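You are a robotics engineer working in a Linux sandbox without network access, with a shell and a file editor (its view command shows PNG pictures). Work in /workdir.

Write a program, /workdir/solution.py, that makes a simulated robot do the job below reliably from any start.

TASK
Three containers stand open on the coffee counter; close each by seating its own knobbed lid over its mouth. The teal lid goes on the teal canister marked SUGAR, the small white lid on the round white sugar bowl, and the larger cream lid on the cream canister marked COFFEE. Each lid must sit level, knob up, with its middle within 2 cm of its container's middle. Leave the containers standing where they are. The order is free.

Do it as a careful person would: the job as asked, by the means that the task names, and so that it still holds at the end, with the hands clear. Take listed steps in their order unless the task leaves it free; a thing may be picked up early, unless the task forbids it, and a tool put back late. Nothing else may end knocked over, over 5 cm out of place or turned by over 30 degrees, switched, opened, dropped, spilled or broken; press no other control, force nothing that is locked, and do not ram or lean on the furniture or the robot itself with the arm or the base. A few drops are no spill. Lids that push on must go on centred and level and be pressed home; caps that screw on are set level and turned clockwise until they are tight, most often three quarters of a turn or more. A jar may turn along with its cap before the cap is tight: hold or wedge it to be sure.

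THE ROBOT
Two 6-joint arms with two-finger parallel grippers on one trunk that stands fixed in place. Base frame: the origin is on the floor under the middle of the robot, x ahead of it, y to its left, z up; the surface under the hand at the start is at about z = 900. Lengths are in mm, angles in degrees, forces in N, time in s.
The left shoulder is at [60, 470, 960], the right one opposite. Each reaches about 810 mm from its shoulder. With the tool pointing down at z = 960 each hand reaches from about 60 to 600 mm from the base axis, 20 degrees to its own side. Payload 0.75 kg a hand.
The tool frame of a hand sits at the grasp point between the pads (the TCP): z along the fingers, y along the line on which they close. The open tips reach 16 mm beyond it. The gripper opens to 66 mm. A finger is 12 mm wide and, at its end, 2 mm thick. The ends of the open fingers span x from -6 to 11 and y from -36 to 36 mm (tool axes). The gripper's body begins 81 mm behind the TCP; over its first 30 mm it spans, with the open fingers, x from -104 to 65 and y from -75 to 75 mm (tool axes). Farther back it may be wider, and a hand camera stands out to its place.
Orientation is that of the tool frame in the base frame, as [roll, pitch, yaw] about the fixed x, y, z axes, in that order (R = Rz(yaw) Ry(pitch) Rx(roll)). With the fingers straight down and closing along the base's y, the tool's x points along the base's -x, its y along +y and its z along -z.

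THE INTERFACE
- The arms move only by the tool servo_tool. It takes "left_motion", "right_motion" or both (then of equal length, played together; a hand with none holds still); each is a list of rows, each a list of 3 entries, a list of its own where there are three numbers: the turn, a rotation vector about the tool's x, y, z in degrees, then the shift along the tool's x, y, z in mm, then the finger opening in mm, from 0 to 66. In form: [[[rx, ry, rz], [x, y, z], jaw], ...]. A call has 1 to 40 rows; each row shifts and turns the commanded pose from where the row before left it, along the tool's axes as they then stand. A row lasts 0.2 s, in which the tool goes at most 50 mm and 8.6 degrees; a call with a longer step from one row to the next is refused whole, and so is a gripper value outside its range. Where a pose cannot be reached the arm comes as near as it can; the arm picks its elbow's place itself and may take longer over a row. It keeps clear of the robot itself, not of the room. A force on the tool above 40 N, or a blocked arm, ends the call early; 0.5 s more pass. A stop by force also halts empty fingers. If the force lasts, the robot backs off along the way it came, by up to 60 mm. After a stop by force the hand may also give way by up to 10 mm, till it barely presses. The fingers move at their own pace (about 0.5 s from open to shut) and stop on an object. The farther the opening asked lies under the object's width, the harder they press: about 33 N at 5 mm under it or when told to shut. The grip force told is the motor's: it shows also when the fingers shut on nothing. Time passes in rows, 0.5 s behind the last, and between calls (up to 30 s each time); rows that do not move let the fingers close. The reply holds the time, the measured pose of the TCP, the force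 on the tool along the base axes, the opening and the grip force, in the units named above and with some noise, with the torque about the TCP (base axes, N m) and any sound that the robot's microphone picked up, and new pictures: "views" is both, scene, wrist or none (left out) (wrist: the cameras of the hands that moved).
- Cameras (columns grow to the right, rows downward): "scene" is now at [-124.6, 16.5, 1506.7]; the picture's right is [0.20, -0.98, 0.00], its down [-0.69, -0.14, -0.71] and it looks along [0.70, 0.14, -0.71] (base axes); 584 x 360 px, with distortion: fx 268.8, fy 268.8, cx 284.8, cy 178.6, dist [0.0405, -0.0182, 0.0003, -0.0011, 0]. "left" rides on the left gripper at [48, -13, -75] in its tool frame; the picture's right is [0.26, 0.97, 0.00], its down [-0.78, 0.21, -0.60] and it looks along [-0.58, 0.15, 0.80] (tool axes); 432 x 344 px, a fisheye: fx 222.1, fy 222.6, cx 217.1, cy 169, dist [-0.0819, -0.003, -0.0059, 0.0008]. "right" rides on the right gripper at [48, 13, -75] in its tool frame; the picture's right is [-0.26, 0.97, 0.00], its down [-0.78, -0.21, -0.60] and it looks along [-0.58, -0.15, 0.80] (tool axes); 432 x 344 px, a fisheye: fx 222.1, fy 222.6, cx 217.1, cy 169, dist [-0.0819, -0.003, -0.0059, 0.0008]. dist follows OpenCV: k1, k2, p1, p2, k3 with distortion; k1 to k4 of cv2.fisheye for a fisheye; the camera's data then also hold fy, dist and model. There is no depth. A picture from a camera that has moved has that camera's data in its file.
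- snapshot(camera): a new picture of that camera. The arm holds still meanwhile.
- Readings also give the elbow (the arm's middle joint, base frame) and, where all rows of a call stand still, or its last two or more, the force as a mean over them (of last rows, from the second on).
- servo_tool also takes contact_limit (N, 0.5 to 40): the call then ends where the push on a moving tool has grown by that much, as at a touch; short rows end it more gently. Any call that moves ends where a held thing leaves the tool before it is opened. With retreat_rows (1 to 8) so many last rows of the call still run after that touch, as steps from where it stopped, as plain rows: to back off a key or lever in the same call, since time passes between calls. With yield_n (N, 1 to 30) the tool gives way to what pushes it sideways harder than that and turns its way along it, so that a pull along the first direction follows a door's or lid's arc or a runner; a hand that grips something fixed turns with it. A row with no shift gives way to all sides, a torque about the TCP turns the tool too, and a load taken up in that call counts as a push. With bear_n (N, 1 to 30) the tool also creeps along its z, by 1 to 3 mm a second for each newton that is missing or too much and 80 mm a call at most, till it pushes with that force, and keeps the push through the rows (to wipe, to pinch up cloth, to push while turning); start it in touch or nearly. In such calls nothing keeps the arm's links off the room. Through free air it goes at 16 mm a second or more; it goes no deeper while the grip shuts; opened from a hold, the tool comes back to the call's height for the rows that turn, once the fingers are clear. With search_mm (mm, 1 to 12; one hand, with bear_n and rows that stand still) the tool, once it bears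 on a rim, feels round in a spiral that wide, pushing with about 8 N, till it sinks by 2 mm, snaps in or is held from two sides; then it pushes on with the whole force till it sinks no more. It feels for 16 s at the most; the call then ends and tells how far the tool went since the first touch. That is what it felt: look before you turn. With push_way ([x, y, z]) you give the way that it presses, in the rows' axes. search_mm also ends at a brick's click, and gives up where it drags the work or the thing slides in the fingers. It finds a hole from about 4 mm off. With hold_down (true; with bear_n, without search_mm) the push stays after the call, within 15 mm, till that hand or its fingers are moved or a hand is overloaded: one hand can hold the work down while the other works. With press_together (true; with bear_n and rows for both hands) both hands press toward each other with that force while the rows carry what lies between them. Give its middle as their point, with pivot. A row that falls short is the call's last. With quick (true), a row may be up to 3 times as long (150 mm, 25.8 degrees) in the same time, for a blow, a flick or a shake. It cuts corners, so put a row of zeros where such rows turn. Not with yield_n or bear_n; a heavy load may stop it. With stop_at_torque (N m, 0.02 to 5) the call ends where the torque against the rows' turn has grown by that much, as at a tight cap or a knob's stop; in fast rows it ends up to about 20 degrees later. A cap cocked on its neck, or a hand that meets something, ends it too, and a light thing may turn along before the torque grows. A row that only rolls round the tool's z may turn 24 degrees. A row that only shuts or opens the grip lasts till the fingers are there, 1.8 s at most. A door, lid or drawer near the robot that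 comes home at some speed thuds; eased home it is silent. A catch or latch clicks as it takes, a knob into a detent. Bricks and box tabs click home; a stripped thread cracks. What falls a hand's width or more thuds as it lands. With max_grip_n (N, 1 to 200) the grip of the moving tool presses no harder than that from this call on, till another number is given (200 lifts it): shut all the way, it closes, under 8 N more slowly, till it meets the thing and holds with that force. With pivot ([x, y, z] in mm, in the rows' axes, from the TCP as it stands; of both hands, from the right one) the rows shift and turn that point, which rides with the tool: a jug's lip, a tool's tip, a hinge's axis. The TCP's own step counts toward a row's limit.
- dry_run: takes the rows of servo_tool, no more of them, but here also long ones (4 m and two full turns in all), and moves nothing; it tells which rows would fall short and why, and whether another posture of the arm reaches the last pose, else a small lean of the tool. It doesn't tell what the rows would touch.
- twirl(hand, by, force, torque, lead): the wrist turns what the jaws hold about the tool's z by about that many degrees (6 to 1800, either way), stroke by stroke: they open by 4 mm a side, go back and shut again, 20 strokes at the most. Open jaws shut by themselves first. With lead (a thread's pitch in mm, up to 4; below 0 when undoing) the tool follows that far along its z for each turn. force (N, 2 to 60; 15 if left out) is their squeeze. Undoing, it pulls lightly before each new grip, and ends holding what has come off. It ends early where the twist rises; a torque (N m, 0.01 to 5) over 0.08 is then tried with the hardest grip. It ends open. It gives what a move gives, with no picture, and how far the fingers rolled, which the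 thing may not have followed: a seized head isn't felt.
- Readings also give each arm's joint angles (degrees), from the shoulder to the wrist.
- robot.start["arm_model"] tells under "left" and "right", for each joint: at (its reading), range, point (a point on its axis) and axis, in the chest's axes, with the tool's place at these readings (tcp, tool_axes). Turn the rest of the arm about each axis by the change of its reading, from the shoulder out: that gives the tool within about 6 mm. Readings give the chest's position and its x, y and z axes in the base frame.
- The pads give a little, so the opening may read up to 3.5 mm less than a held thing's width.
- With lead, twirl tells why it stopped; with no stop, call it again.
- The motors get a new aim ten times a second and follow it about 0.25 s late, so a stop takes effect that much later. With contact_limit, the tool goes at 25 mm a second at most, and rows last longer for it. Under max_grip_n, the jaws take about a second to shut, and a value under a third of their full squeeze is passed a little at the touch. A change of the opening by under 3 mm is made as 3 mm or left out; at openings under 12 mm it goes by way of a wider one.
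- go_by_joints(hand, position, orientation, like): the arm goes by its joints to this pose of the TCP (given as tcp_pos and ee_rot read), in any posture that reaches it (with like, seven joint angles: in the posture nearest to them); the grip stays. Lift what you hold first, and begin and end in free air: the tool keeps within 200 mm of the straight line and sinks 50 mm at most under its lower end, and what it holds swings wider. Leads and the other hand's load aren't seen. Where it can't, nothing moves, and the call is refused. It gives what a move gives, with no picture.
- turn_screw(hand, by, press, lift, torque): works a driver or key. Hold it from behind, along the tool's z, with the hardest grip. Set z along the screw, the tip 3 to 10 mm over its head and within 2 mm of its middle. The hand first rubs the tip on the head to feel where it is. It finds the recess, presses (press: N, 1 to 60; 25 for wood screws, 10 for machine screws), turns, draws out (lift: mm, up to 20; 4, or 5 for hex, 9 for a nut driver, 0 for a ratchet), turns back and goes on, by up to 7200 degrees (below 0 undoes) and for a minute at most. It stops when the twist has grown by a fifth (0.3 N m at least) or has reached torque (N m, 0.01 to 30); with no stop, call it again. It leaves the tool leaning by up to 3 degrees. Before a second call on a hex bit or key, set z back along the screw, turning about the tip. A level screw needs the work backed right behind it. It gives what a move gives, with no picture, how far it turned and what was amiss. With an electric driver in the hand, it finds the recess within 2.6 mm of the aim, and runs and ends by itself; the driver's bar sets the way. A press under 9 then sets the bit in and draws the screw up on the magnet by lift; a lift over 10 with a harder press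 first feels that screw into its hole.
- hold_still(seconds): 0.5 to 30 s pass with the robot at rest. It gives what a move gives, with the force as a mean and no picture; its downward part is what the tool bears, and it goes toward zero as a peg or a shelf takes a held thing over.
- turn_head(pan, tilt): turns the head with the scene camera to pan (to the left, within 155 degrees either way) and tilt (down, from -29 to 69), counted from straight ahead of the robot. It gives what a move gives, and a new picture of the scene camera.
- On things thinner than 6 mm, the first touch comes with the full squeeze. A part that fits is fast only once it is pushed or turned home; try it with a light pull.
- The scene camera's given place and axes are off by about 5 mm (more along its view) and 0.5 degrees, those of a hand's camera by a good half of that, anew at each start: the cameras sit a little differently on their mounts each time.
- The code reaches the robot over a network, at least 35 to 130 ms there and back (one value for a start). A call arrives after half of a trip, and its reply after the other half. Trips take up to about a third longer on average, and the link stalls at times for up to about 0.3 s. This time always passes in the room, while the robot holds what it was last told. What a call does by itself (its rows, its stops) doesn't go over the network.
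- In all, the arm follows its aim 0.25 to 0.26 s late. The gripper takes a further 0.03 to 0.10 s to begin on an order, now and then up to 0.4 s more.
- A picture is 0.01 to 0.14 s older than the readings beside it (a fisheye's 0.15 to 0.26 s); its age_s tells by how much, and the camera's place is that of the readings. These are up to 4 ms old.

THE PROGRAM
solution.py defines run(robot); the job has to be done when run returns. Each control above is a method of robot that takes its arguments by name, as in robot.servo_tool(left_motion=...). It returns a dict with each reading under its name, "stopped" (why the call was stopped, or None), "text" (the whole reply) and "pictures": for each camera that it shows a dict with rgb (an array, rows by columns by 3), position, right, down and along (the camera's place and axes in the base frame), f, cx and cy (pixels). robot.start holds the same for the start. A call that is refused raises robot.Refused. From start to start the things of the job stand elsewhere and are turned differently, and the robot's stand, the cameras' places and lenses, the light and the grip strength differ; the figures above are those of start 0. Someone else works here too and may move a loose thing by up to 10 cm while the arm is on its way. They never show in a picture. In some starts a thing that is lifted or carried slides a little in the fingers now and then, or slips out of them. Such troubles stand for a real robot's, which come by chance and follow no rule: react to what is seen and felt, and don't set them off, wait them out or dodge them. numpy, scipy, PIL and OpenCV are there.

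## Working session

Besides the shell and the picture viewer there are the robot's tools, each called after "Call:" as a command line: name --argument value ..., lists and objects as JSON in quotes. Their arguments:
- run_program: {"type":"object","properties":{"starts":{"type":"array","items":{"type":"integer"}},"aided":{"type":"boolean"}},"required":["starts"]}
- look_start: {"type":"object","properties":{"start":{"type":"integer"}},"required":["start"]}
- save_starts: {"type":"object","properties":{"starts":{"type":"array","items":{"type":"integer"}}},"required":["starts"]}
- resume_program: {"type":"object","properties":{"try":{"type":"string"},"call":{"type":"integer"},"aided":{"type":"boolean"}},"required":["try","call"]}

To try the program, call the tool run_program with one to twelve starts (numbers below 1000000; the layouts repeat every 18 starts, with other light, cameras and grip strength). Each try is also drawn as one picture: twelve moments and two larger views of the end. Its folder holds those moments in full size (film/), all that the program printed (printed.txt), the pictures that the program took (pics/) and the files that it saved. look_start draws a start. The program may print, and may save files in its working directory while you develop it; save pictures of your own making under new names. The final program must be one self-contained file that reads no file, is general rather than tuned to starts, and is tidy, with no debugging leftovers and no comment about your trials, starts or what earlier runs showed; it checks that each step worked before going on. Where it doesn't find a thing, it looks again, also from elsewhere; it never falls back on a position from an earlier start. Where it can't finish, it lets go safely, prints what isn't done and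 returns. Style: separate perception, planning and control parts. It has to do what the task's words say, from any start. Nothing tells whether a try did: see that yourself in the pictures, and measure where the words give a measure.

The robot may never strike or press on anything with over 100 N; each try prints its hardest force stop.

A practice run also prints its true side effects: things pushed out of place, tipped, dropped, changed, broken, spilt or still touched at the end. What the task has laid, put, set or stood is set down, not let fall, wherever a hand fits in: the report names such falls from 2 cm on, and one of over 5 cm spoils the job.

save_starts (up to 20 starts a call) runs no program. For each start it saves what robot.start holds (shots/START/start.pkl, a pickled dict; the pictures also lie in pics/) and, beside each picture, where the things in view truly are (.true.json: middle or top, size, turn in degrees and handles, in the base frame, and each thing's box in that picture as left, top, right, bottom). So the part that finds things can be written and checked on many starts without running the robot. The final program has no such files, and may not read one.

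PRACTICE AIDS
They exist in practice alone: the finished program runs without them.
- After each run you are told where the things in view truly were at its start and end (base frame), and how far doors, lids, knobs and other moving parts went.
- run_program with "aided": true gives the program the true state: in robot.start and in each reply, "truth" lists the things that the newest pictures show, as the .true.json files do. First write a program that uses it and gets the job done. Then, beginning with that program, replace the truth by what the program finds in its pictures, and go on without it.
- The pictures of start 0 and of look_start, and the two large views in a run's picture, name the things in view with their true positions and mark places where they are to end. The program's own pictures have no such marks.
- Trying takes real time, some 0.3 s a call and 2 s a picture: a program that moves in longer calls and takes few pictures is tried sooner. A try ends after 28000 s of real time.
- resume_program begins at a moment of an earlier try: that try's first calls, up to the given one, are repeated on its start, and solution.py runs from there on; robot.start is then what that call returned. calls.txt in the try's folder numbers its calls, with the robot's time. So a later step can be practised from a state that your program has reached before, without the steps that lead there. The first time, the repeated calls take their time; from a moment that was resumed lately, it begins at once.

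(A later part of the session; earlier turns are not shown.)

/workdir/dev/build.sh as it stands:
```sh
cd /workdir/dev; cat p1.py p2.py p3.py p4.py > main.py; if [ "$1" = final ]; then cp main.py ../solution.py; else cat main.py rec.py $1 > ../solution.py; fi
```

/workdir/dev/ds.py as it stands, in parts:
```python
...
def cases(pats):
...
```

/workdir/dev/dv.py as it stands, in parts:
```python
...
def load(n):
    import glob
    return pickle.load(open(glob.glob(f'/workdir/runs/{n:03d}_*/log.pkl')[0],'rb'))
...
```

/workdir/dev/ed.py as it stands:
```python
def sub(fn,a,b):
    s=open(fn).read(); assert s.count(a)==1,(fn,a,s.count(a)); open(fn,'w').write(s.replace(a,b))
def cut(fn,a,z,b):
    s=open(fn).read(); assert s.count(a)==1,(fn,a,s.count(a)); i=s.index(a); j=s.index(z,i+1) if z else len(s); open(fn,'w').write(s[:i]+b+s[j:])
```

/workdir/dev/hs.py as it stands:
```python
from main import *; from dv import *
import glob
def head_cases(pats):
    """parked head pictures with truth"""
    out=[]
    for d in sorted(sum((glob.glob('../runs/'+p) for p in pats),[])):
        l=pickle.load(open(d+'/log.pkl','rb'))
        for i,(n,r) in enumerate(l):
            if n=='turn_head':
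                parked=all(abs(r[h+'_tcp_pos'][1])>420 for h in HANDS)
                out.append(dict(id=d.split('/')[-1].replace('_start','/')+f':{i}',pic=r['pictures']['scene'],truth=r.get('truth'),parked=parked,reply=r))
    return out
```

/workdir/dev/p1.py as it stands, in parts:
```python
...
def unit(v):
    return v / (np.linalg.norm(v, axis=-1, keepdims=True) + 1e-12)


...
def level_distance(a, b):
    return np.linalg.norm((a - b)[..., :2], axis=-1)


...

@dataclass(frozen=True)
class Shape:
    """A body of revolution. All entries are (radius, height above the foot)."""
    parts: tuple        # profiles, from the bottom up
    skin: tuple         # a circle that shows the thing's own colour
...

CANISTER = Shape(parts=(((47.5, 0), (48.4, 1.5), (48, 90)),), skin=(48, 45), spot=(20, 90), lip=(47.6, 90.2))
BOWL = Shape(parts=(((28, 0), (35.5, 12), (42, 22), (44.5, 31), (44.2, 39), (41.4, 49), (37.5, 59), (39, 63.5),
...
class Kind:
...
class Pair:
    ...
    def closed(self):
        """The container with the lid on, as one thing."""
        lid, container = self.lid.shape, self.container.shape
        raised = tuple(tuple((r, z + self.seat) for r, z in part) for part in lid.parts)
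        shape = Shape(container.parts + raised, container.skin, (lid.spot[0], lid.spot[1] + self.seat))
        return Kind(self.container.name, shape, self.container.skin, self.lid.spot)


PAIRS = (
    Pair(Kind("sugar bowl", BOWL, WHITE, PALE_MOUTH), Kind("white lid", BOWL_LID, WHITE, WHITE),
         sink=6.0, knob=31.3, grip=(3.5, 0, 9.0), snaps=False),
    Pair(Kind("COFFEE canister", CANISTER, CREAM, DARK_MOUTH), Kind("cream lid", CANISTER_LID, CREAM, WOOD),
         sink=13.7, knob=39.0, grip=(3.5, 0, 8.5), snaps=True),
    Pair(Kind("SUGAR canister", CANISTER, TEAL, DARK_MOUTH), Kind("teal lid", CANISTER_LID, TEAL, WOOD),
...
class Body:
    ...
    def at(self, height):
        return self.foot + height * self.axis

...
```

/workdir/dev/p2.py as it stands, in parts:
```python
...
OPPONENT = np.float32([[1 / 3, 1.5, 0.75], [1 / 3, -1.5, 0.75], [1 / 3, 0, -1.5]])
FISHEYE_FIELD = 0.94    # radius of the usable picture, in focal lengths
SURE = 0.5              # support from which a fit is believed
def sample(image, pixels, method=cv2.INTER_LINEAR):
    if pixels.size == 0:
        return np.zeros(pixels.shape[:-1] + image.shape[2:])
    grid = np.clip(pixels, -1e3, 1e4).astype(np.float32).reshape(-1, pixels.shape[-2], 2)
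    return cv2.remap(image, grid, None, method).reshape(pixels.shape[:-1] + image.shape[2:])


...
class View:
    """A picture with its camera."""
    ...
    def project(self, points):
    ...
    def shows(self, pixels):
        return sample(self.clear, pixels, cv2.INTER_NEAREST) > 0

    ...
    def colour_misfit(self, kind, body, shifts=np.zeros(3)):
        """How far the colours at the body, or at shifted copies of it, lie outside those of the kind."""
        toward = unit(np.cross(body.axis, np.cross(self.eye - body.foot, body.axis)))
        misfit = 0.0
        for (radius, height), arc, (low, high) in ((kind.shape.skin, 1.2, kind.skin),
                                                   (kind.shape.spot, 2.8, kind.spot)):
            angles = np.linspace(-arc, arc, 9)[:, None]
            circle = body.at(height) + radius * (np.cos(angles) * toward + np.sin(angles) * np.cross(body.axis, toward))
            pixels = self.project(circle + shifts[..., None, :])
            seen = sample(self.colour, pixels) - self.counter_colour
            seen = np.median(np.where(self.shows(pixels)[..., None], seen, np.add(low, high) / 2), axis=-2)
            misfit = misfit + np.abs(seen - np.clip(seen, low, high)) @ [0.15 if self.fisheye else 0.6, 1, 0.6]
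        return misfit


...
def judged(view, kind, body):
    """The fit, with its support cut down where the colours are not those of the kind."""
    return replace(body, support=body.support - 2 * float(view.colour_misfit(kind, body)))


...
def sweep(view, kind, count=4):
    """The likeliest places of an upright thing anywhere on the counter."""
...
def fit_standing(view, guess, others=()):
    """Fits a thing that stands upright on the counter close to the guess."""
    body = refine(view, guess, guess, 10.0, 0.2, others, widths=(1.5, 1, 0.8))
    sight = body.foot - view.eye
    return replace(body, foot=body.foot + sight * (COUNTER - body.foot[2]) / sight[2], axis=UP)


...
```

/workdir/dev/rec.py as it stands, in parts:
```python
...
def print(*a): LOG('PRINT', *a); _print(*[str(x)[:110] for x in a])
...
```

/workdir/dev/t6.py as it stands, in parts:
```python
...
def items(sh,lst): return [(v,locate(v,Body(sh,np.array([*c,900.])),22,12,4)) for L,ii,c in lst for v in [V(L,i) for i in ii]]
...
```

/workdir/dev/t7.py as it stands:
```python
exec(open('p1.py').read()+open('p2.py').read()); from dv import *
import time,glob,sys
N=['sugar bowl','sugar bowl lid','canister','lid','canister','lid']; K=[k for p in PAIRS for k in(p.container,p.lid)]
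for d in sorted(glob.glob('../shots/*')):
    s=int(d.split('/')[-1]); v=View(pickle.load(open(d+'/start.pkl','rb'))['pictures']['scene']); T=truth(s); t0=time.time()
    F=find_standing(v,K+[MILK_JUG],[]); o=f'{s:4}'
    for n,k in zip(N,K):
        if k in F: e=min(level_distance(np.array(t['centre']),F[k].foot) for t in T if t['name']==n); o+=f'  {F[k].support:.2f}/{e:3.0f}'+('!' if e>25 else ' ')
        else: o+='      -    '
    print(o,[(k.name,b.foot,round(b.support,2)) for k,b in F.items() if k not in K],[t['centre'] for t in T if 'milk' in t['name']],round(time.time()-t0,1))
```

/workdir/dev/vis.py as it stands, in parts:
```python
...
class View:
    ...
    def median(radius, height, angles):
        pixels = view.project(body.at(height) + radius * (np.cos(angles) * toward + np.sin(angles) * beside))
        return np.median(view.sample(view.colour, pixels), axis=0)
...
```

View /tmp/a.png

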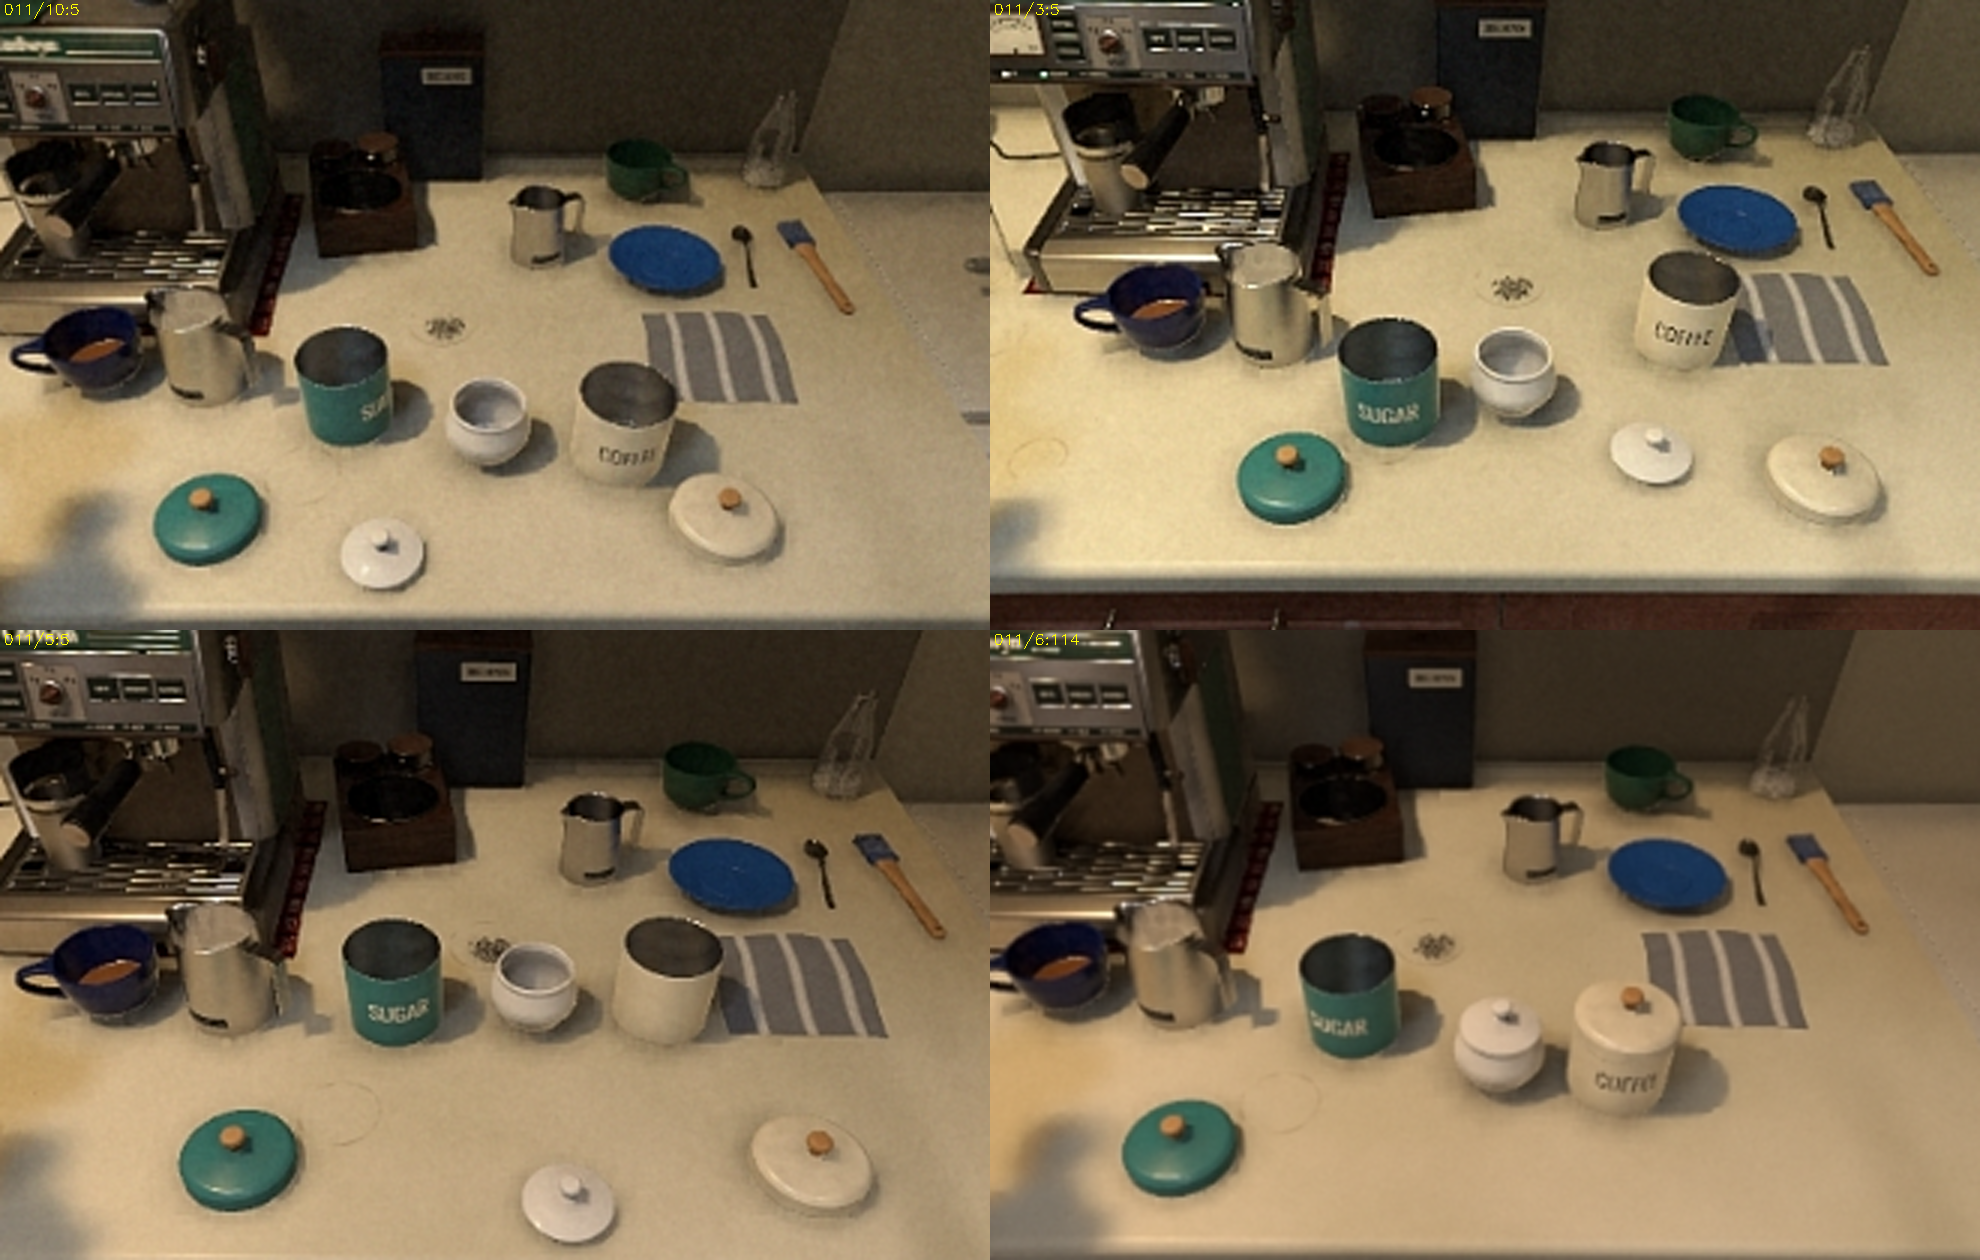

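```bash
cd /workdir/dev && python3 - <<'E'
from ed import *
sub('p1.py','skin=(48, 45)','skin=(48, 70)')
E
sh build.sh; python3 - <<'E'
import pickle
l=pickle.load(open('../runs/011_start6/log.pkl','rb')); print(l[120][1]['left_tcp_pos'],l[120][1]['left_force'])
import glob,json
for t in l[-1][1]['truth']: 
    if 'lid' not in t['name'] and 'size' in t: print(t['name'],t.get('centre'),t['size'],t.get('yaw'),t.get('handles'))
E
cat > f9.py <<'E'
from hs import *
import sys,collections
def colours(v,body):
    toward=unit(np.cross(body.axis,np.cross(v.eye-body.foot,body.axis))); o=[]
    for (r,h),arc in((body.shape.skin,1.2),(body.shape.spot,2.8)):
        a=np.linspace(-arc,arc,9)[:,None]; px=v.project(body.at(h)+r*(np.cos(a)*toward+np.sin(a)*np.cross(body.axis,toward)))
        px=px[v.shows(px)]
        o.append(np.median(sample(v.colour,px)-v.counter_colour,0) if len(px)>4 else np.full(3,np.nan))
    return np.concatenate(o)
def state(T):
    T=sorted([t for t in T if t['name'] in('canister','lid','sugar bowl','sugar bowl lid')],key=lambda t:t['centre'][1]); g=lambda n:[np.array(t['centre']) for t in T if t['name']==n]
    if [len(g(n)) for n in('canister','lid','sugar bowl','sugar bowl lid')]!=[2,2,1,1]: return None
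    S={}
    for p,c,l in zip(PAIRS,g('sugar bowl')+g('canister'),g('sugar bowl lid')+g('lid')):
        if l[2]>950: S[p.closed]=c
        else: S[p.container]=c; S[p.lid]=l
    return S
nm=lambda k:k.name[:7]+'*'*(k.shape.tall and not k.shape.lip)
if __name__=='__main__':
  TS=collections.defaultdict(list);FS=collections.defaultdict(list);CO=collections.defaultdict(list)
  for c in head_cases(sys.argv[1:]):
    S=state(c['truth'])
    if not c['parked'] or not S or int(c['id'].split(':')[1])>170: continue
    v=View(c['pic'])
    for k in [k for p in PAIRS for k in(p.container,p.lid,p.closed)]:
        fits=[judged(v,k,fit_standing(v,g)) for g in sweep(v,k)]
        good=[f for f in fits if k in S and level_distance(f.foot,S[k])<30]
        if k in S:
            f=max(good,key=lambda f:f.support,default=None); TS[k].append((round(float(f.support),2) if f else 0,c['id']))
            if f: CO[k].append(colours(v,f))
        for f in fits:
            if not any(f is g for g in good):
                n=min(S,key=lambda s:level_distance(S[s],f.foot)); FS[k].append((round(float(f.support),2),c['id'],nm(n),int(level_distance(S[n],f.foot))))
  for k in TS:
    seen=set(); F=[f for f in sorted(FS[k],reverse=True) if (f[2],f[3]//60) not in seen and not seen.add((f[2],f[3]//60))]
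    print(nm(k),len(TS[k]),sorted(TS[k])[:2],'\n   false',F[:4],'\n  ',np.min(CO[k],0),np.max(CO[k],0))
E
python3 f9.py '007*' '01*'
```

```text
[622.5, 475.2, 1083.3] [15.7, 3.2, 5.2]
canister [493.0, 105.0, 945.0] [96.0, 96.0, 90.0] -102.0 None
sugar bowl [422.0, -44.0, 932.0] [89.0, 89.0, 65.0] 81.0 None
canister [417.0, -156.0, 945.0] [96.0, 96.0, 90.0] -91.0 None
blue latte cup [526.0, 434.0, 932.0] [135.0, 100.0, 65.0] 110.0 None
milk jug [515.0, 287.0, 955.0] [133.0, 88.0, 110.0] -118.0 [[485.0, 230.0, 966.0]]
portafilter [638.0, 391.0, 1104.0] [68.0, 186.0, 63.0] -104.0 [[598.0, 401.0, 1096.0]]
sugar b 20 [(0.69, '007/8:144'), (0.7, '007/8:47')] 
   false [(0.67, '011/10:93', 'SUGAR c', 213), (0.66, '011/10:138', 'SUGAR c*', 213), (0.63, '011/9:91', 'teal li', 271), (0.62, '011/9:138', 'sugar b*', 334)] 
   [-0.1  -0.05 -0.19 -0.51 -0.08 -0.25] [ 0.06 -0.04 -0.14 -0.33 -0.05 -0.19]
white l 20 [(0.72, '007/8:144'), (0.73, '007/8:93')] 
   false [(0.83, '010/14:93', 'sugar b*', 53), (0.82, '011/6:67', 'sugar b*', 61), (0.76, '011/6:17', 'sugar b', 59), (0.72, '011/9:5', 'sugar b', 73)] 
   [ 0.11 -0.05 -0.19  0.11 -0.05 -0.18] [ 0.16 -0.03 -0.16  0.18 -0.02 -0.13]
COFFEE  29 [(0.8, '010/2:152'), (0.8, '010/2:17')] 
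   false [(0.63, '007/1:67', 'teal li', 160), (0.6, '011/5:94', 'COFFEE *', 235), (0.6, '011/5:5', 'COFFEE ', 235), (0.6, '011/10:5', 'sugar b', 348)] 
   [-0.14 -0.01 -0.02 -0.94 -0.09 -0.25] [-0.03  0.01  0.02 -0.69  0.   -0.07]
cream l 29 [(0.59, '010/14:49'), (0.61, '007/8:5')] 
   false [(0.73, '007/8:144', 'COFFEE *', 113), (0.7, '010/7:87', 'COFFEE *', 121), (0.54, '011/5:121', 'SUGAR c', 265), (0.54, '011/2:158', 'SUGAR c*', 562)] 
   [ 0.02 -0.01 -0.04 -0.41  0.26  0.37] [ 0.08  0.01 -0.01 -0.3   0.31  0.49]
SUGAR c 46 [(0.89, '011/10:5'), (0.9, '011/10:48')] 
   false [(0.58, '011/3:5', 'SUGAR c', 34), (0.46, '011/5:5', 'COFFEE ', 254), (0.45, '011/3:141', 'SUGAR c*', 41), (0.38, '011/5:94', 'COFFEE *', 247)] 
   [-0.8  -0.7  -0.5  -1.12 -0.28 -0.47] [-0.62 -0.52 -0.41 -0.82 -0.11 -0.26]
teal li 46 [(0.84, '011/10:48'), (0.85, '007/1:115')] 
   false [(0.61, '007/1:170', 'SUGAR c*', 117), (0.53, '011/9:138', 'sugar b*', 63), (0.53, '011/6:137', 'COFFEE *', 351), (0.27, '011/9:47', 'teal li', 276)] 
   [-0.53 -0.78 -0.56 -0.25  0.19  0.31] [-0.39 -0.69 -0.49 -0.18  0.26  0.42]
sugar b* 33 [(0.74, '010/7:131'), (0.74, '010/7:46')] 
   false [(0.77, '011/6:5', 'sugar b', 4), (0.58, '011/9:47', 'teal li', 198), (0.58, '011/3:50', 'SUGAR c', 164), (0.58, '010/14:49', 'sugar b*', 56)] 
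   [-0.13 -0.06 -0.2   0.09 -0.05 -0.18] [ 0.04 -0.04 -0.14  0.16 -0.   -0.1 ]
COFFEE * 24 [(0.64, '011/6:116'), (0.64, '011/6:138')] 
   false [(0.56, '007/1:67', 'teal li', 156), (0.54, '011/9:5', 'cream l', 67), (0.51, '007/1:115', 'teal li', 78), (0.49, '007/1:170', 'SUGAR c*', 229)] 
   [-0.16 -0.01 -0.02 -0.39  0.25  0.36] [-0.07  0.    0.02 -0.3   0.31  0.47]
SUGAR c* 7 [(0.76, '011/3:141'), (0.8, '010/7:131')] 
   false [(0.37, '011/5:94', 'COFFEE *', 257), (0.35, '011/5:5', 'COFFEE ', 258), (0.35, '011/10:138', 'COFFEE *', 367), (0.33, '011/10:5', 'COFFEE ', 364)] 
   [-0.78 -0.67 -0.49 -0.28  0.18  0.32] [-0.71 -0.51 -0.41 -0.2   0.25  0.43]
```

```bash
cd /workdir/dev && cat > f10.py <<'E'
from ds import *; from f9 import colours
import sys,collections
CO=collections.defaultdict(list)
for c in cases(sys.argv[1:]):
    if c['fit'] and c['gap']>25 and not(c['id'].startswith('011/6') and int(c['id'].split(':')[1])>113 and c['kind'].name[:3] in('COF','cre')): CO[c['kind'].name].append(colours(c['view'],c['fit']))
for k,v in CO.items(): print(k,len(v),np.isnan(v).sum(0)[[0,3]],'\n  ',np.nanmin(v,0),np.nanmax(v,0))
E
python3 f10.py '007*' '01*'
```

```text
sugar bowl 59 [8 0] 
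   [-0.34 -0.09 -0.24 -0.97 -0.1  -0.27] [ 0.05  0.03  0.05 -0.21  0.04  0.07]
white lid 87 [0 0] 
   [-0.7  -0.13 -0.36 -0.97 -0.15 -0.41] [0.29 0.06 0.08 0.41 0.06 0.09]
COFFEE canister 36 [7 0] 
   [-0.59 -0.05 -0.07 -1.   -0.08 -0.26] [-0.03  0.04  0.08 -0.5  -0.01 -0.11]
cream lid 58 [0 0] 
   [-0.41 -0.12 -0.13 -0.85  0.28  0.36] [ 0.17  0.08  0.08 -0.23  0.41  0.65]
SUGAR canister 48 [10  0] 
   [-0.58 -0.45 -0.4  -1.13 -0.25 -0.39] [-0.29 -0.09 -0.05 -0.55 -0.1  -0.18]
teal lid 74 [0 0] 
   [-1.21 -0.84 -0.72 -1.31  0.18  0.23] [-0.55 -0.56 -0.31 -0.2   0.41  0.73]
```

```bash
cd /workdir/dev && python3 - <<'E'
from ed import *
cut('p1.py','TEAL = ','\n\n\n@dataclass','''TEAL = ((-1.1, -1.2, -1.0), (-0.15, -0.35, -0.2))
CREAM = ((-0.3, -0.06, -0.09), (0.25, 0.06, 0.1))
WHITE = ((-0.15, -0.14, -0.45), (0.35, 0.02, -0.08))
WOOD = ((-0.7, 0.15, 0.2), (0.0, 0.5, 0.75))
STEEL = ((-1.2, -0.15, -0.35), (0.0, 0.15, 0.2))
DARK_MOUTH = ((-1.6, -0.35, -0.6), (-0.6, 0.06, 0.0))
PALE_MOUTH = ((-0.75, -0.15, -0.45), (-0.25, 0.02, -0.1))''')
sub('p1.py','''        raised = tuple(tuple((r, z + self.seat) for r, z in part) for part in lid.parts)
        shape = Shape(container.parts + raised, container.skin, (lid.spot[0], lid.spot[1] + self.seat))
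        return Kind(self.container.name, shape, self.container.skin, self.lid.spot)''','''        *parts, (skin, spot) = (tuple((r, z + self.seat) for r, z in part)
                                for part in (*lid.parts, (lid.skin, lid.spot)))
        return replace(self.lid, name=self.container.name, shape=Shape((*container.parts, *parts), skin, spot))''')
sub('p2.py','(kind.shape.skin, 1.2, kind.skin)','(kind.shape.skin, 0.7, kind.skin)')
sub('p2.py','''            misfit = misfit + np.abs(seen - np.clip(seen, low, high)) @ [0.15 if self.fisheye else 0.6, 1, 0.6]''','''            low, high = np.array([low, high]) + np.array(CLOSE_UP_LEEWAY) * self.fisheye
            misfit = misfit + np.abs(seen - np.clip(seen, low, high)) @ [0.6, 1, 0.8]''')
sub('p2.py','''FISHEYE_FIELD =''','''# Close up, the hand shades what it looks at and little counter is in view, so colours range more widely.
CLOSE_UP_LEEWAY = ((-0.9, -0.08, -0.15), (0.12, 0.06, 0.2))
FISHEYE_FIELD =''')
sub('f9.py','skin,1.2','skin,0.7')
E
sh build.sh; python3 f9.py '007*' '01*' > /tmp/m0 & python3 f10.py '007*' '01*'; wait; cat /tmp/m0; sed -i 's/if k in F: e=\(.*\)F\[k\].foot) \(.*\)F\[k\].support/if k.name in F: e=\1F[k.name].foot) \2F[k.name].support/; s/^    print(o.*/    print(o)/' t7.py; python3 t7.py
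```

```text
sugar bowl 59 [25  0] 
   [-0.32 -0.11 -0.28 -0.97 -0.1  -0.27] [ 0.12  0.03  0.02 -0.21  0.04  0.07]
white lid 87 [0 0] 
   [-0.65 -0.13 -0.4  -0.97 -0.15 -0.41] [0.3  0.07 0.1  0.41 0.06 0.09]
COFFEE canister 36 [21  0] 
   [-0.41 -0.02 -0.06 -1.   -0.08 -0.26] [-0.03  0.03  0.12 -0.5  -0.01 -0.11]
cream lid 58 [0 0] 
   [-0.56 -0.09 -0.15 -0.85  0.28  0.36] [ 0.17  0.1   0.2  -0.23  0.41  0.65]
SUGAR canister 48 [27  0] 
   [-0.66 -0.6  -0.5  -1.13 -0.25 -0.39] [-0.42 -0.29 -0.16 -0.55 -0.1  -0.18]
teal lid 74 [0 0] 
   [-1.23 -0.87 -0.83 -1.31  0.18  0.23] [-0.51 -0.56 -0.34 -0.2   0.41  0.73]
sugar b 20 [(0.69, '007/8:144'), (0.7, '007/8:47')] 
   false [(0.57, '011/3:95', 'SUGAR c', 351), (0.56, '011/3:141', 'SUGAR c*', 354), (0.55, '007/1:170', 'COFFEE *', 114), (0.52, '011/2:17', 'COFFEE ', 22)] 
   [-0.05 -0.07 -0.21 -0.51 -0.08 -0.25] [ 0.06 -0.05 -0.16 -0.33 -0.05 -0.19]
white l 20 [(0.72, '007/8:144'), (0.73, '007/8:93')] 
   false [(0.83, '010/14:93', 'sugar b*', 53), (0.82, '011/6:67', 'sugar b*', 61), (0.7, '010/14:5', 'sugar b', 52), (0.62, '011/9:5', 'sugar b', 77)] 
   [ 0.12 -0.06 -0.19  0.11 -0.05 -0.18] [ 0.16 -0.04 -0.16  0.18 -0.02 -0.13]
COFFEE  29 [(0.8, '010/2:152'), (0.8, '010/2:17')] 
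   false [(0.63, '007/1:67', 'teal li', 160), (0.55, '011/9:47', 'SUGAR c', 67), (0.55, '011/9:138', 'SUGAR c*', 69), (0.55, '011/3:141', 'SUGAR c*', 204)] 
   [-0.14 -0.02 -0.03 -0.94 -0.09 -0.25] [-0.01  0.01  0.   -0.69  0.   -0.07]
cream l 29 [(0.59, '010/14:49'), (0.61, '007/8:5')] 
   false [(0.73, '007/8:144', 'COFFEE *', 113), (0.7, '010/7:87', 'COFFEE *', 121), (0.57, '011/9:138', 'COFFEE *', 370), (0.57, '011/3:95', 'COFFEE *', 331)] 
   [ 0.02 -0.01 -0.05 -0.41  0.26  0.37] [ 0.09  0.01 -0.01 -0.3   0.31  0.49]
SUGAR c 46 [(0.89, '011/10:5'), (0.9, '011/10:48')] 
   false [(0.58, '011/3:5', 'SUGAR c', 34), (0.47, '011/3:141', 'SUGAR c*', 41), (0.46, '011/5:5', 'SUGAR c', 65), (0.34, '011/6:138', 'teal li', 267)] 
   [-0.81 -0.78 -0.58 -1.12 -0.28 -0.47] [-0.68 -0.66 -0.5  -0.82 -0.11 -0.26]
teal li 46 [(0.84, '011/10:48'), (0.85, '007/1:115')] 
   false [(0.57, '007/1:170', 'SUGAR c*', 117), (0.53, '011/6:137', 'COFFEE *', 351), (0.49, '011/9:138', 'sugar b*', 63), (0.06, '011/9:47', 'teal li', 276)] 
   [-0.5  -0.76 -0.55 -0.25  0.19  0.31] [-0.38 -0.65 -0.47 -0.18  0.26  0.42]
sugar b* 33 [(0.74, '010/7:131'), (0.74, '010/7:46')] 
   false [(0.74, '010/2:5', 'sugar b', 15), (0.63, '011/9:91', 'sugar b*', 30), (0.53, '011/5:5', 'teal li', 180), (0.53, '007/1:5', 'white l', 43)] 
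   [ 0.11 -0.06 -0.17  0.09 -0.05 -0.18] [ 0.15 -0.03 -0.13  0.16 -0.   -0.1 ]
COFFEE * 24 [(0.64, '011/6:116'), (0.64, '011/6:138')] 
   false [(0.54, '011/9:5', 'cream l', 67), (0.5, '011/9:5', 'COFFEE ', 234), (0.49, '011/10:93', 'COFFEE *', 255), (0.48, '007/1:67', 'cream l', 238)] 
   [ 0.01  0.   -0.02 -0.39  0.25  0.36] [ 0.07  0.02  0.   -0.3   0.31  0.47]
SUGAR c* 7 [(0.76, '011/3:141'), (0.8, '010/7:131')] 
   false [(0.51, '007/1:115', 'teal li', 78), (0.46, '011/9:47', 'teal li', 59), (0.35, '011/6:138', 'teal li', 245), (0.32, '011/6:137', 'COFFEE *', 355)] 
   [-0.56 -0.83 -0.62 -0.28  0.18  0.32] [-0.51 -0.78 -0.56 -0.2   0.25  0.43]
   0      -      0.83/  2   0.79/  3   0.76/  6   0.64/  3   0.88/  4 
   1      -      0.79/  4   0.68/152!  0.64/  6   0.64/  8   0.89/  5 
  10  0.70/  3   0.79/  2   0.83/  4   0.74/  5   0.78/  4   0.89/  4 
 101  0.74/ 15   0.76/ 14   0.82/ 15   0.70/ 12   0.90/ 13   0.91/ 11 
 102  0.65/  8   0.73/  6   0.72/  9   0.56/ 11   0.77/ 10   0.91/ 11 
  11  0.80/  5   0.82/  6   0.81/  6   0.65/  6   0.90/  5   0.88/  5 
 110  0.51/ 13   0.83/ 13   0.84/ 13   0.66/ 12   0.95/ 10   0.90/  8 
 119  0.69/ 11   0.73/ 11   0.74/ 10   0.62/  9   0.79/ 10   0.93/  8 
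  12  0.78/  3   0.79/  2   0.82/  4   0.70/  5   0.94/  3   0.84/  4 
 128  0.76/  8   0.79/  7   0.85/  7   0.67/  6   0.92/  7   0.86/  8 
  13  0.63/  1   0.82/  3   0.70/  3   0.65/  5   0.69/  1   0.88/  1 
 137  0.79/  6   0.79/  6   0.86/  5   0.73/  7   0.90/  7   0.85/  8 
  14      -      0.80/ 11   0.74/ 18   0.68/ 18   0.92/ 13   0.92/ 14 
 146  0.61/ 11   0.79/  7   0.85/ 10   0.69/ 12   0.91/ 10   0.88/ 12 
  15  0.60/  5   0.86/  4   0.80/  8   0.73/ 10   0.80/  5   0.88/  4 
  16  0.57/ 14   0.79/  9   0.79/ 14   0.70/ 16   0.94/  9   0.89/  9 
  17  0.63/ 18       -      0.75/ 14   0.70/ 10   0.84/ 14   0.85/ 11 
   2  0.77/ 21   0.82/ 15   0.80/ 18   0.69/ 11   0.92/ 17   0.82/ 18 
  20  0.73/ 22   0.80/ 16   0.84/ 19   0.67/ 13   0.93/ 17   0.92/ 18 
  29  0.73/ 17   0.82/ 13   0.77/ 16   0.74/  8   0.89/ 14   0.82/ 13 
   3  0.71/  6   0.81/  7   0.69/  7   0.66/  9   0.77/  7   0.85/  5 
  30  0.69/  8   0.77/  6   0.80/  6   0.66/ 10   0.70/  9   0.90/ 10 
  38  0.58/  4   0.77/  6   0.86/  7   0.59/ 10   0.95/  4   0.93/  4 
   4  0.73/  4   0.87/  5   0.87/  7   0.67/ 11   0.90/  4   0.90/  4 
  47  0.75/  7   0.60/  9   0.58/  9   0.61/345!  0.91/  8   0.89/  5 
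  48  0.76/ 10   0.80/ 10   0.56/ 88!  0.72/  8   0.92/  6   0.88/  5 
   5  0.69/  7   0.82/  4   0.72/ 11   0.71/ 11   0.93/  8   0.88/  5 
  56  0.71/  8   0.68/  4   0.84/  4   0.58/  3   0.91/  7   0.89/  8 
   6  0.68/  1   0.85/  5   0.73/  2   0.56/  4   0.86/  5   0.92/  8 
  65  0.79/  7   0.81/  7   0.84/ 10   0.75/ 12   0.92/  6   0.87/  5 
  66  0.63/  8   0.75/  7   0.84/  8   0.65/  6   0.75/  6   0.87/  5 
   7  0.77/  9   0.66/  6   0.73/ 10   0.68/  3   0.91/  6   0.88/  5 
  74  0.81/ 13   0.81/  9   0.88/ 10   0.66/  7   0.94/  9   0.85/  9 
   8      -          -          -      0.59/  6   0.74/  1   0.89/  1 
  83  0.70/  5   0.75/  7   0.81/  8   0.68/ 10   0.89/  5   0.93/  4 
  84  0.70/  8   0.69/ 12   0.62/ 15   0.57/ 19   0.72/  5   0.86/  6 
   9  0.54/ 13   0.84/ 15   0.81/ 14   0.68/ 12   0.92/ 13   0.87/ 13 
  92  0.71/ 15   0.76/  9   0.84/ 12   0.59/ 12   0.94/ 14   0.86/ 18 
```

```bash
cd /workdir/dev && wc -l p1.py p2.py p3.py p4.py && cat p1.py
```

```text
  216 p1.py
  323 p2.py
  291 p3.py
  435 p4.py
 1265 total
"""Closes two canisters and a sugar bowl, each with its own knobbed lid.

The head camera finds the things. As the hands' readings are off by more than a lid's play, the
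empty hand first measures the mouth from the very pose in which it will set the lid on. It then
takes the lid by the knob, measures it in the fingers with the same camera, seats it and checks it.

Lengths are in mm. Poses are (position, rotation matrix) in the base frame.
"""
import itertools
from contextlib import suppress
from dataclasses import dataclass, field, replace

import cv2
import numpy as np
from scipy.spatial.transform import Rotation

UP = np.array([0.0, 0.0, 1.0])
HANDS = ("left", "right")
COUNTER = 900.0
WORK_AREA = ((160, 760), (-540, 540))


class Trouble(Exception):
    """A step did not work out as planned."""


def unit(v):
    return v / (np.linalg.norm(v, axis=-1, keepdims=True) + 1e-12)


def turn(rotvec):
    return Rotation.from_rotvec(rotvec).as_matrix()


def rotvec_of(matrix):
    return Rotation.from_matrix(matrix).as_rotvec()


def angle_between(a, b):
    return float(np.degrees(np.arctan2(np.linalg.norm(np.cross(a, b)), np.dot(a, b))))


def swing(a, b):
    """The smallest rotation that takes direction a to direction b."""
    return turn(unit(np.cross(a, b)) * np.radians(angle_between(a, b)))


def level_distance(a, b):
    return np.linalg.norm((a - b)[..., :2], axis=-1)


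# ----------------------------------------------------------------------------------------------
# The things
# ----------------------------------------------------------------------------------------------

@dataclass(frozen=True)
class Shape:
    """A body of revolution. All entries are (radius, height above the foot)."""
    parts: tuple        # profiles, from the bottom up
    skin: tuple         # a circle that shows the thing's own colour
    spot: tuple         # a circle on its knob or in its mouth
    lip: tuple = None   # the inner edge of an open mouth

    @property
    def radius(self):
        return max(r for r, _ in self.parts[0])

    @property
    def height(self):
        return self.parts[-1][-1][1]

    @property
    def tall(self):
        return self.height > self.radius


CANISTER = Shape(parts=(((47.5, 0), (48.4, 1.5), (48, 90)),), skin=(48, 70), spot=(20, 90), lip=(47.6, 90.2))
BOWL = Shape(parts=(((28, 0), (35.5, 12), (42, 22), (44.5, 31), (44.2, 39), (41.4, 49), (37.5, 59), (39, 63.5),
                     (37.6, 65)),), skin=(43, 44), spot=(20, 65), lip=(35.6, 64.3))
CANISTER_LID = Shape(parts=(((50.5, 0), (50.5, 16.1), (47.1, 19.8), (30, 23.2), (5, 25.5)),
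                            ((6.6, 34), (10, 36.3), (10.7, 38.6), (9.8, 42.4), (7.6, 43.9))),
                     skin=(32, 23), spot=(4, 41))
BOWL_LID = Shape(parts=(((38.6, 6.5), (39, 8.2), (38.3, 9.9), (25, 14.9), (6, 19.5)),
                        ((6.2, 25), (8.9, 28), (9.5, 31.3), (8.8, 34), (5.1, 36))),
                 skin=(26, 14), spot=(4, 33))
JUG = Shape(parts=(((42, 0), (44, 6), (34, 110)),), skin=(40, 50), spot=(15, 110), lip=(33.5, 110.2))
JUG_WITH_HANDLE = replace(JUG, parts=(((82, 0), (82, 97)), ((48, 97), (48, 110))))

# Colours are ranges of (lightness, redness, yellowness), relative to the counter.
TEAL = ((-1.1, -1.2, -1.0), (-0.15, -0.35, -0.2))
CREAM = ((-0.3, -0.06, -0.09), (0.25, 0.06, 0.1))
WHITE = ((-0.15, -0.14, -0.45), (0.35, 0.02, -0.08))
WOOD = ((-0.7, 0.15, 0.2), (0.0, 0.5, 0.75))
STEEL = ((-1.2, -0.15, -0.35), (0.0, 0.15, 0.2))
DARK_MOUTH = ((-1.6, -0.35, -0.6), (-0.6, 0.06, 0.0))
PALE_MOUTH = ((-0.75, -0.15, -0.45), (-0.25, 0.02, -0.1))


@dataclass(frozen=True)
class Kind:
    name: str
    shape: Shape
    skin: tuple
    spot: tuple


@dataclass(frozen=True)
class Pair:
    """A container and its lid."""
    container: Kind
    lid: Kind
    sink: float     # how far the foot of the seated lid lies below the rim
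    knob: float     # height of the knob's widest part above the lid's foot
    grip: tuple     # where the knob belongs in the tool frame
    snaps: bool     # whether the lid has to be pressed home

    @property
    def seat(self):
        return self.container.shape.height - self.sink

    @property
    def closed(self):
        """The container with the lid on, as one thing."""
        lid, container = self.lid.shape, self.container.shape
        *parts, (skin, spot) = (tuple((r, z + self.seat) for r, z in part)
                                for part in (*lid.parts, (lid.skin, lid.spot)))
        return replace(self.lid, name=self.container.name, shape=Shape((*container.parts, *parts), skin, spot))


PAIRS = (
    Pair(Kind("sugar bowl", BOWL, WHITE, PALE_MOUTH), Kind("white lid", BOWL_LID, WHITE, WHITE),
         sink=6.0, knob=31.3, grip=(3.5, 0, 9.0), snaps=False),
    Pair(Kind("COFFEE canister", CANISTER, CREAM, DARK_MOUTH), Kind("cream lid", CANISTER_LID, CREAM, WOOD),
         sink=13.7, knob=39.0, grip=(3.5, 0, 8.5), snaps=True),
    Pair(Kind("SUGAR canister", CANISTER, TEAL, DARK_MOUTH), Kind("teal lid", CANISTER_LID, TEAL, WOOD),
         sink=13.7, knob=39.0, grip=(3.5, 0, 8.5), snaps=True),
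)
MILK_JUG = Kind("milk jug", JUG, STEEL, STEEL)


@dataclass
class Body:
    """A shape at a place. Support is the share of its outline that a picture bore out."""
    shape: Shape
    foot: np.ndarray
    axis: np.ndarray = field(default_factory=UP.copy)
    support: float = 0.0

    def at(self, height):
        return self.foot + height * self.axis

    @property
    def top(self):
        return self.at(self.shape.height)

    def moved(self, shift, rotation=np.eye(3), pivot=np.zeros(3)):
        return replace(self, foot=pivot + rotation @ (self.foot - pivot) + shift, axis=rotation @ self.axis)

    def hides(self, points, eye, grow=-0.6):
        """Which points the body, thickened by grow, covers from the eye."""
        rays = eye - points
        steps = np.minimum(np.geomspace(1.0, 260.0, 50)[:, None], np.linalg.norm(rays, axis=1))
        probe = points + unit(rays) * steps[..., None] - self.foot
        z = probe @ self.axis
        r = np.sqrt(np.maximum((probe * probe).sum(-1) - z * z, 0))
        hidden = np.zeros(len(points), bool)
        for part in self.shape.parts:
            radii, heights = np.array(part).T
            within = (z > heights[0] - grow) & (z < heights[-1] + grow)
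            hidden |= (within & (r < np.interp(z, heights, radii) + grow)).any(0)
        return hidden

    def outline(self, eye, spacing):
        """Points and tangents along the edges that the body shows to the eye."""
        height = (eye - self.foot) @ self.axis
        toward = eye - self.at(height)
        reach = np.linalg.norm(toward) + 1e-6
        curves = [half_silhouette(part, reach, height) for part in self.shape.parts]
        if self.shape.lip:
            curves.append([((*self.shape.lip, 0), (*self.shape.lip, np.radians(72)))])
        points, tangents = map(np.vstack, zip(*(mirrored_samples(curve, spacing) for curve in curves)))
        frame = np.array([toward / reach, np.cross(self.axis, toward / reach), self.axis])
        points = points @ frame + self.foot
        shown = ~self.hides(points, eye)
        return points[shown], unit(tangents @ frame)[shown]


def half_silhouette(profile, reach, height):
    """One side of a profile's silhouette, as pieces between (radius, height, azimuth from the eye)."""
    r, z = np.array(profile, float).T
    cosine = (r[:-1] - np.diff(r) / np.diff(z) * (z[:-1] - height)) / reach
    limb = np.r_[np.pi * (height < z[0]), np.arccos(np.clip(cosine, -1, 1)), np.pi * (height > z[-1])]
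    pieces = []
    for i in range(len(r)):
        pieces.append(((r[i], z[i], limb[i]), (r[i], z[i], limb[i + 1])))
        if i + 1 < len(r) and abs(cosine[i]) < 1:
            pieces.append(((r[i], z[i], limb[i + 1]), (r[i + 1], z[i + 1], limb[i + 1])))
    return pieces


def mirrored_samples(pieces, spacing):
    """Evenly spaced points and tangents along such pieces and along their mirror image."""
    first, last = np.array(pieces, float).transpose(1, 0, 2)
    change = last - first
    length = np.sqrt(change[:, 0] ** 2 + change[:, 1] ** 2 + (first[:, 0] * change[:, 2]) ** 2) + 1e-9
    ends = np.cumsum(length)
    count = max(5, int(ends[-1] / spacing))
    along = (np.arange(count) + 0.5) / count * ends[-1]
    k = np.searchsorted(ends, along)
    r, z, phi = (last[k] - change[k] * ((ends[k] - along) / length[k])[:, None]).T
    dr, dz, dphi = change[k].T
    c, s = np.cos(phi), np.sin(phi)
    points, tangents = np.c_[r * c, r * s, z], np.c_[dr * c - r * s * dphi, dr * s + r * c * dphi, dz]
    return np.vstack([points, points * [1, -1, 1]]), np.vstack([tangents, tangents * [1, -1, 1]])
```

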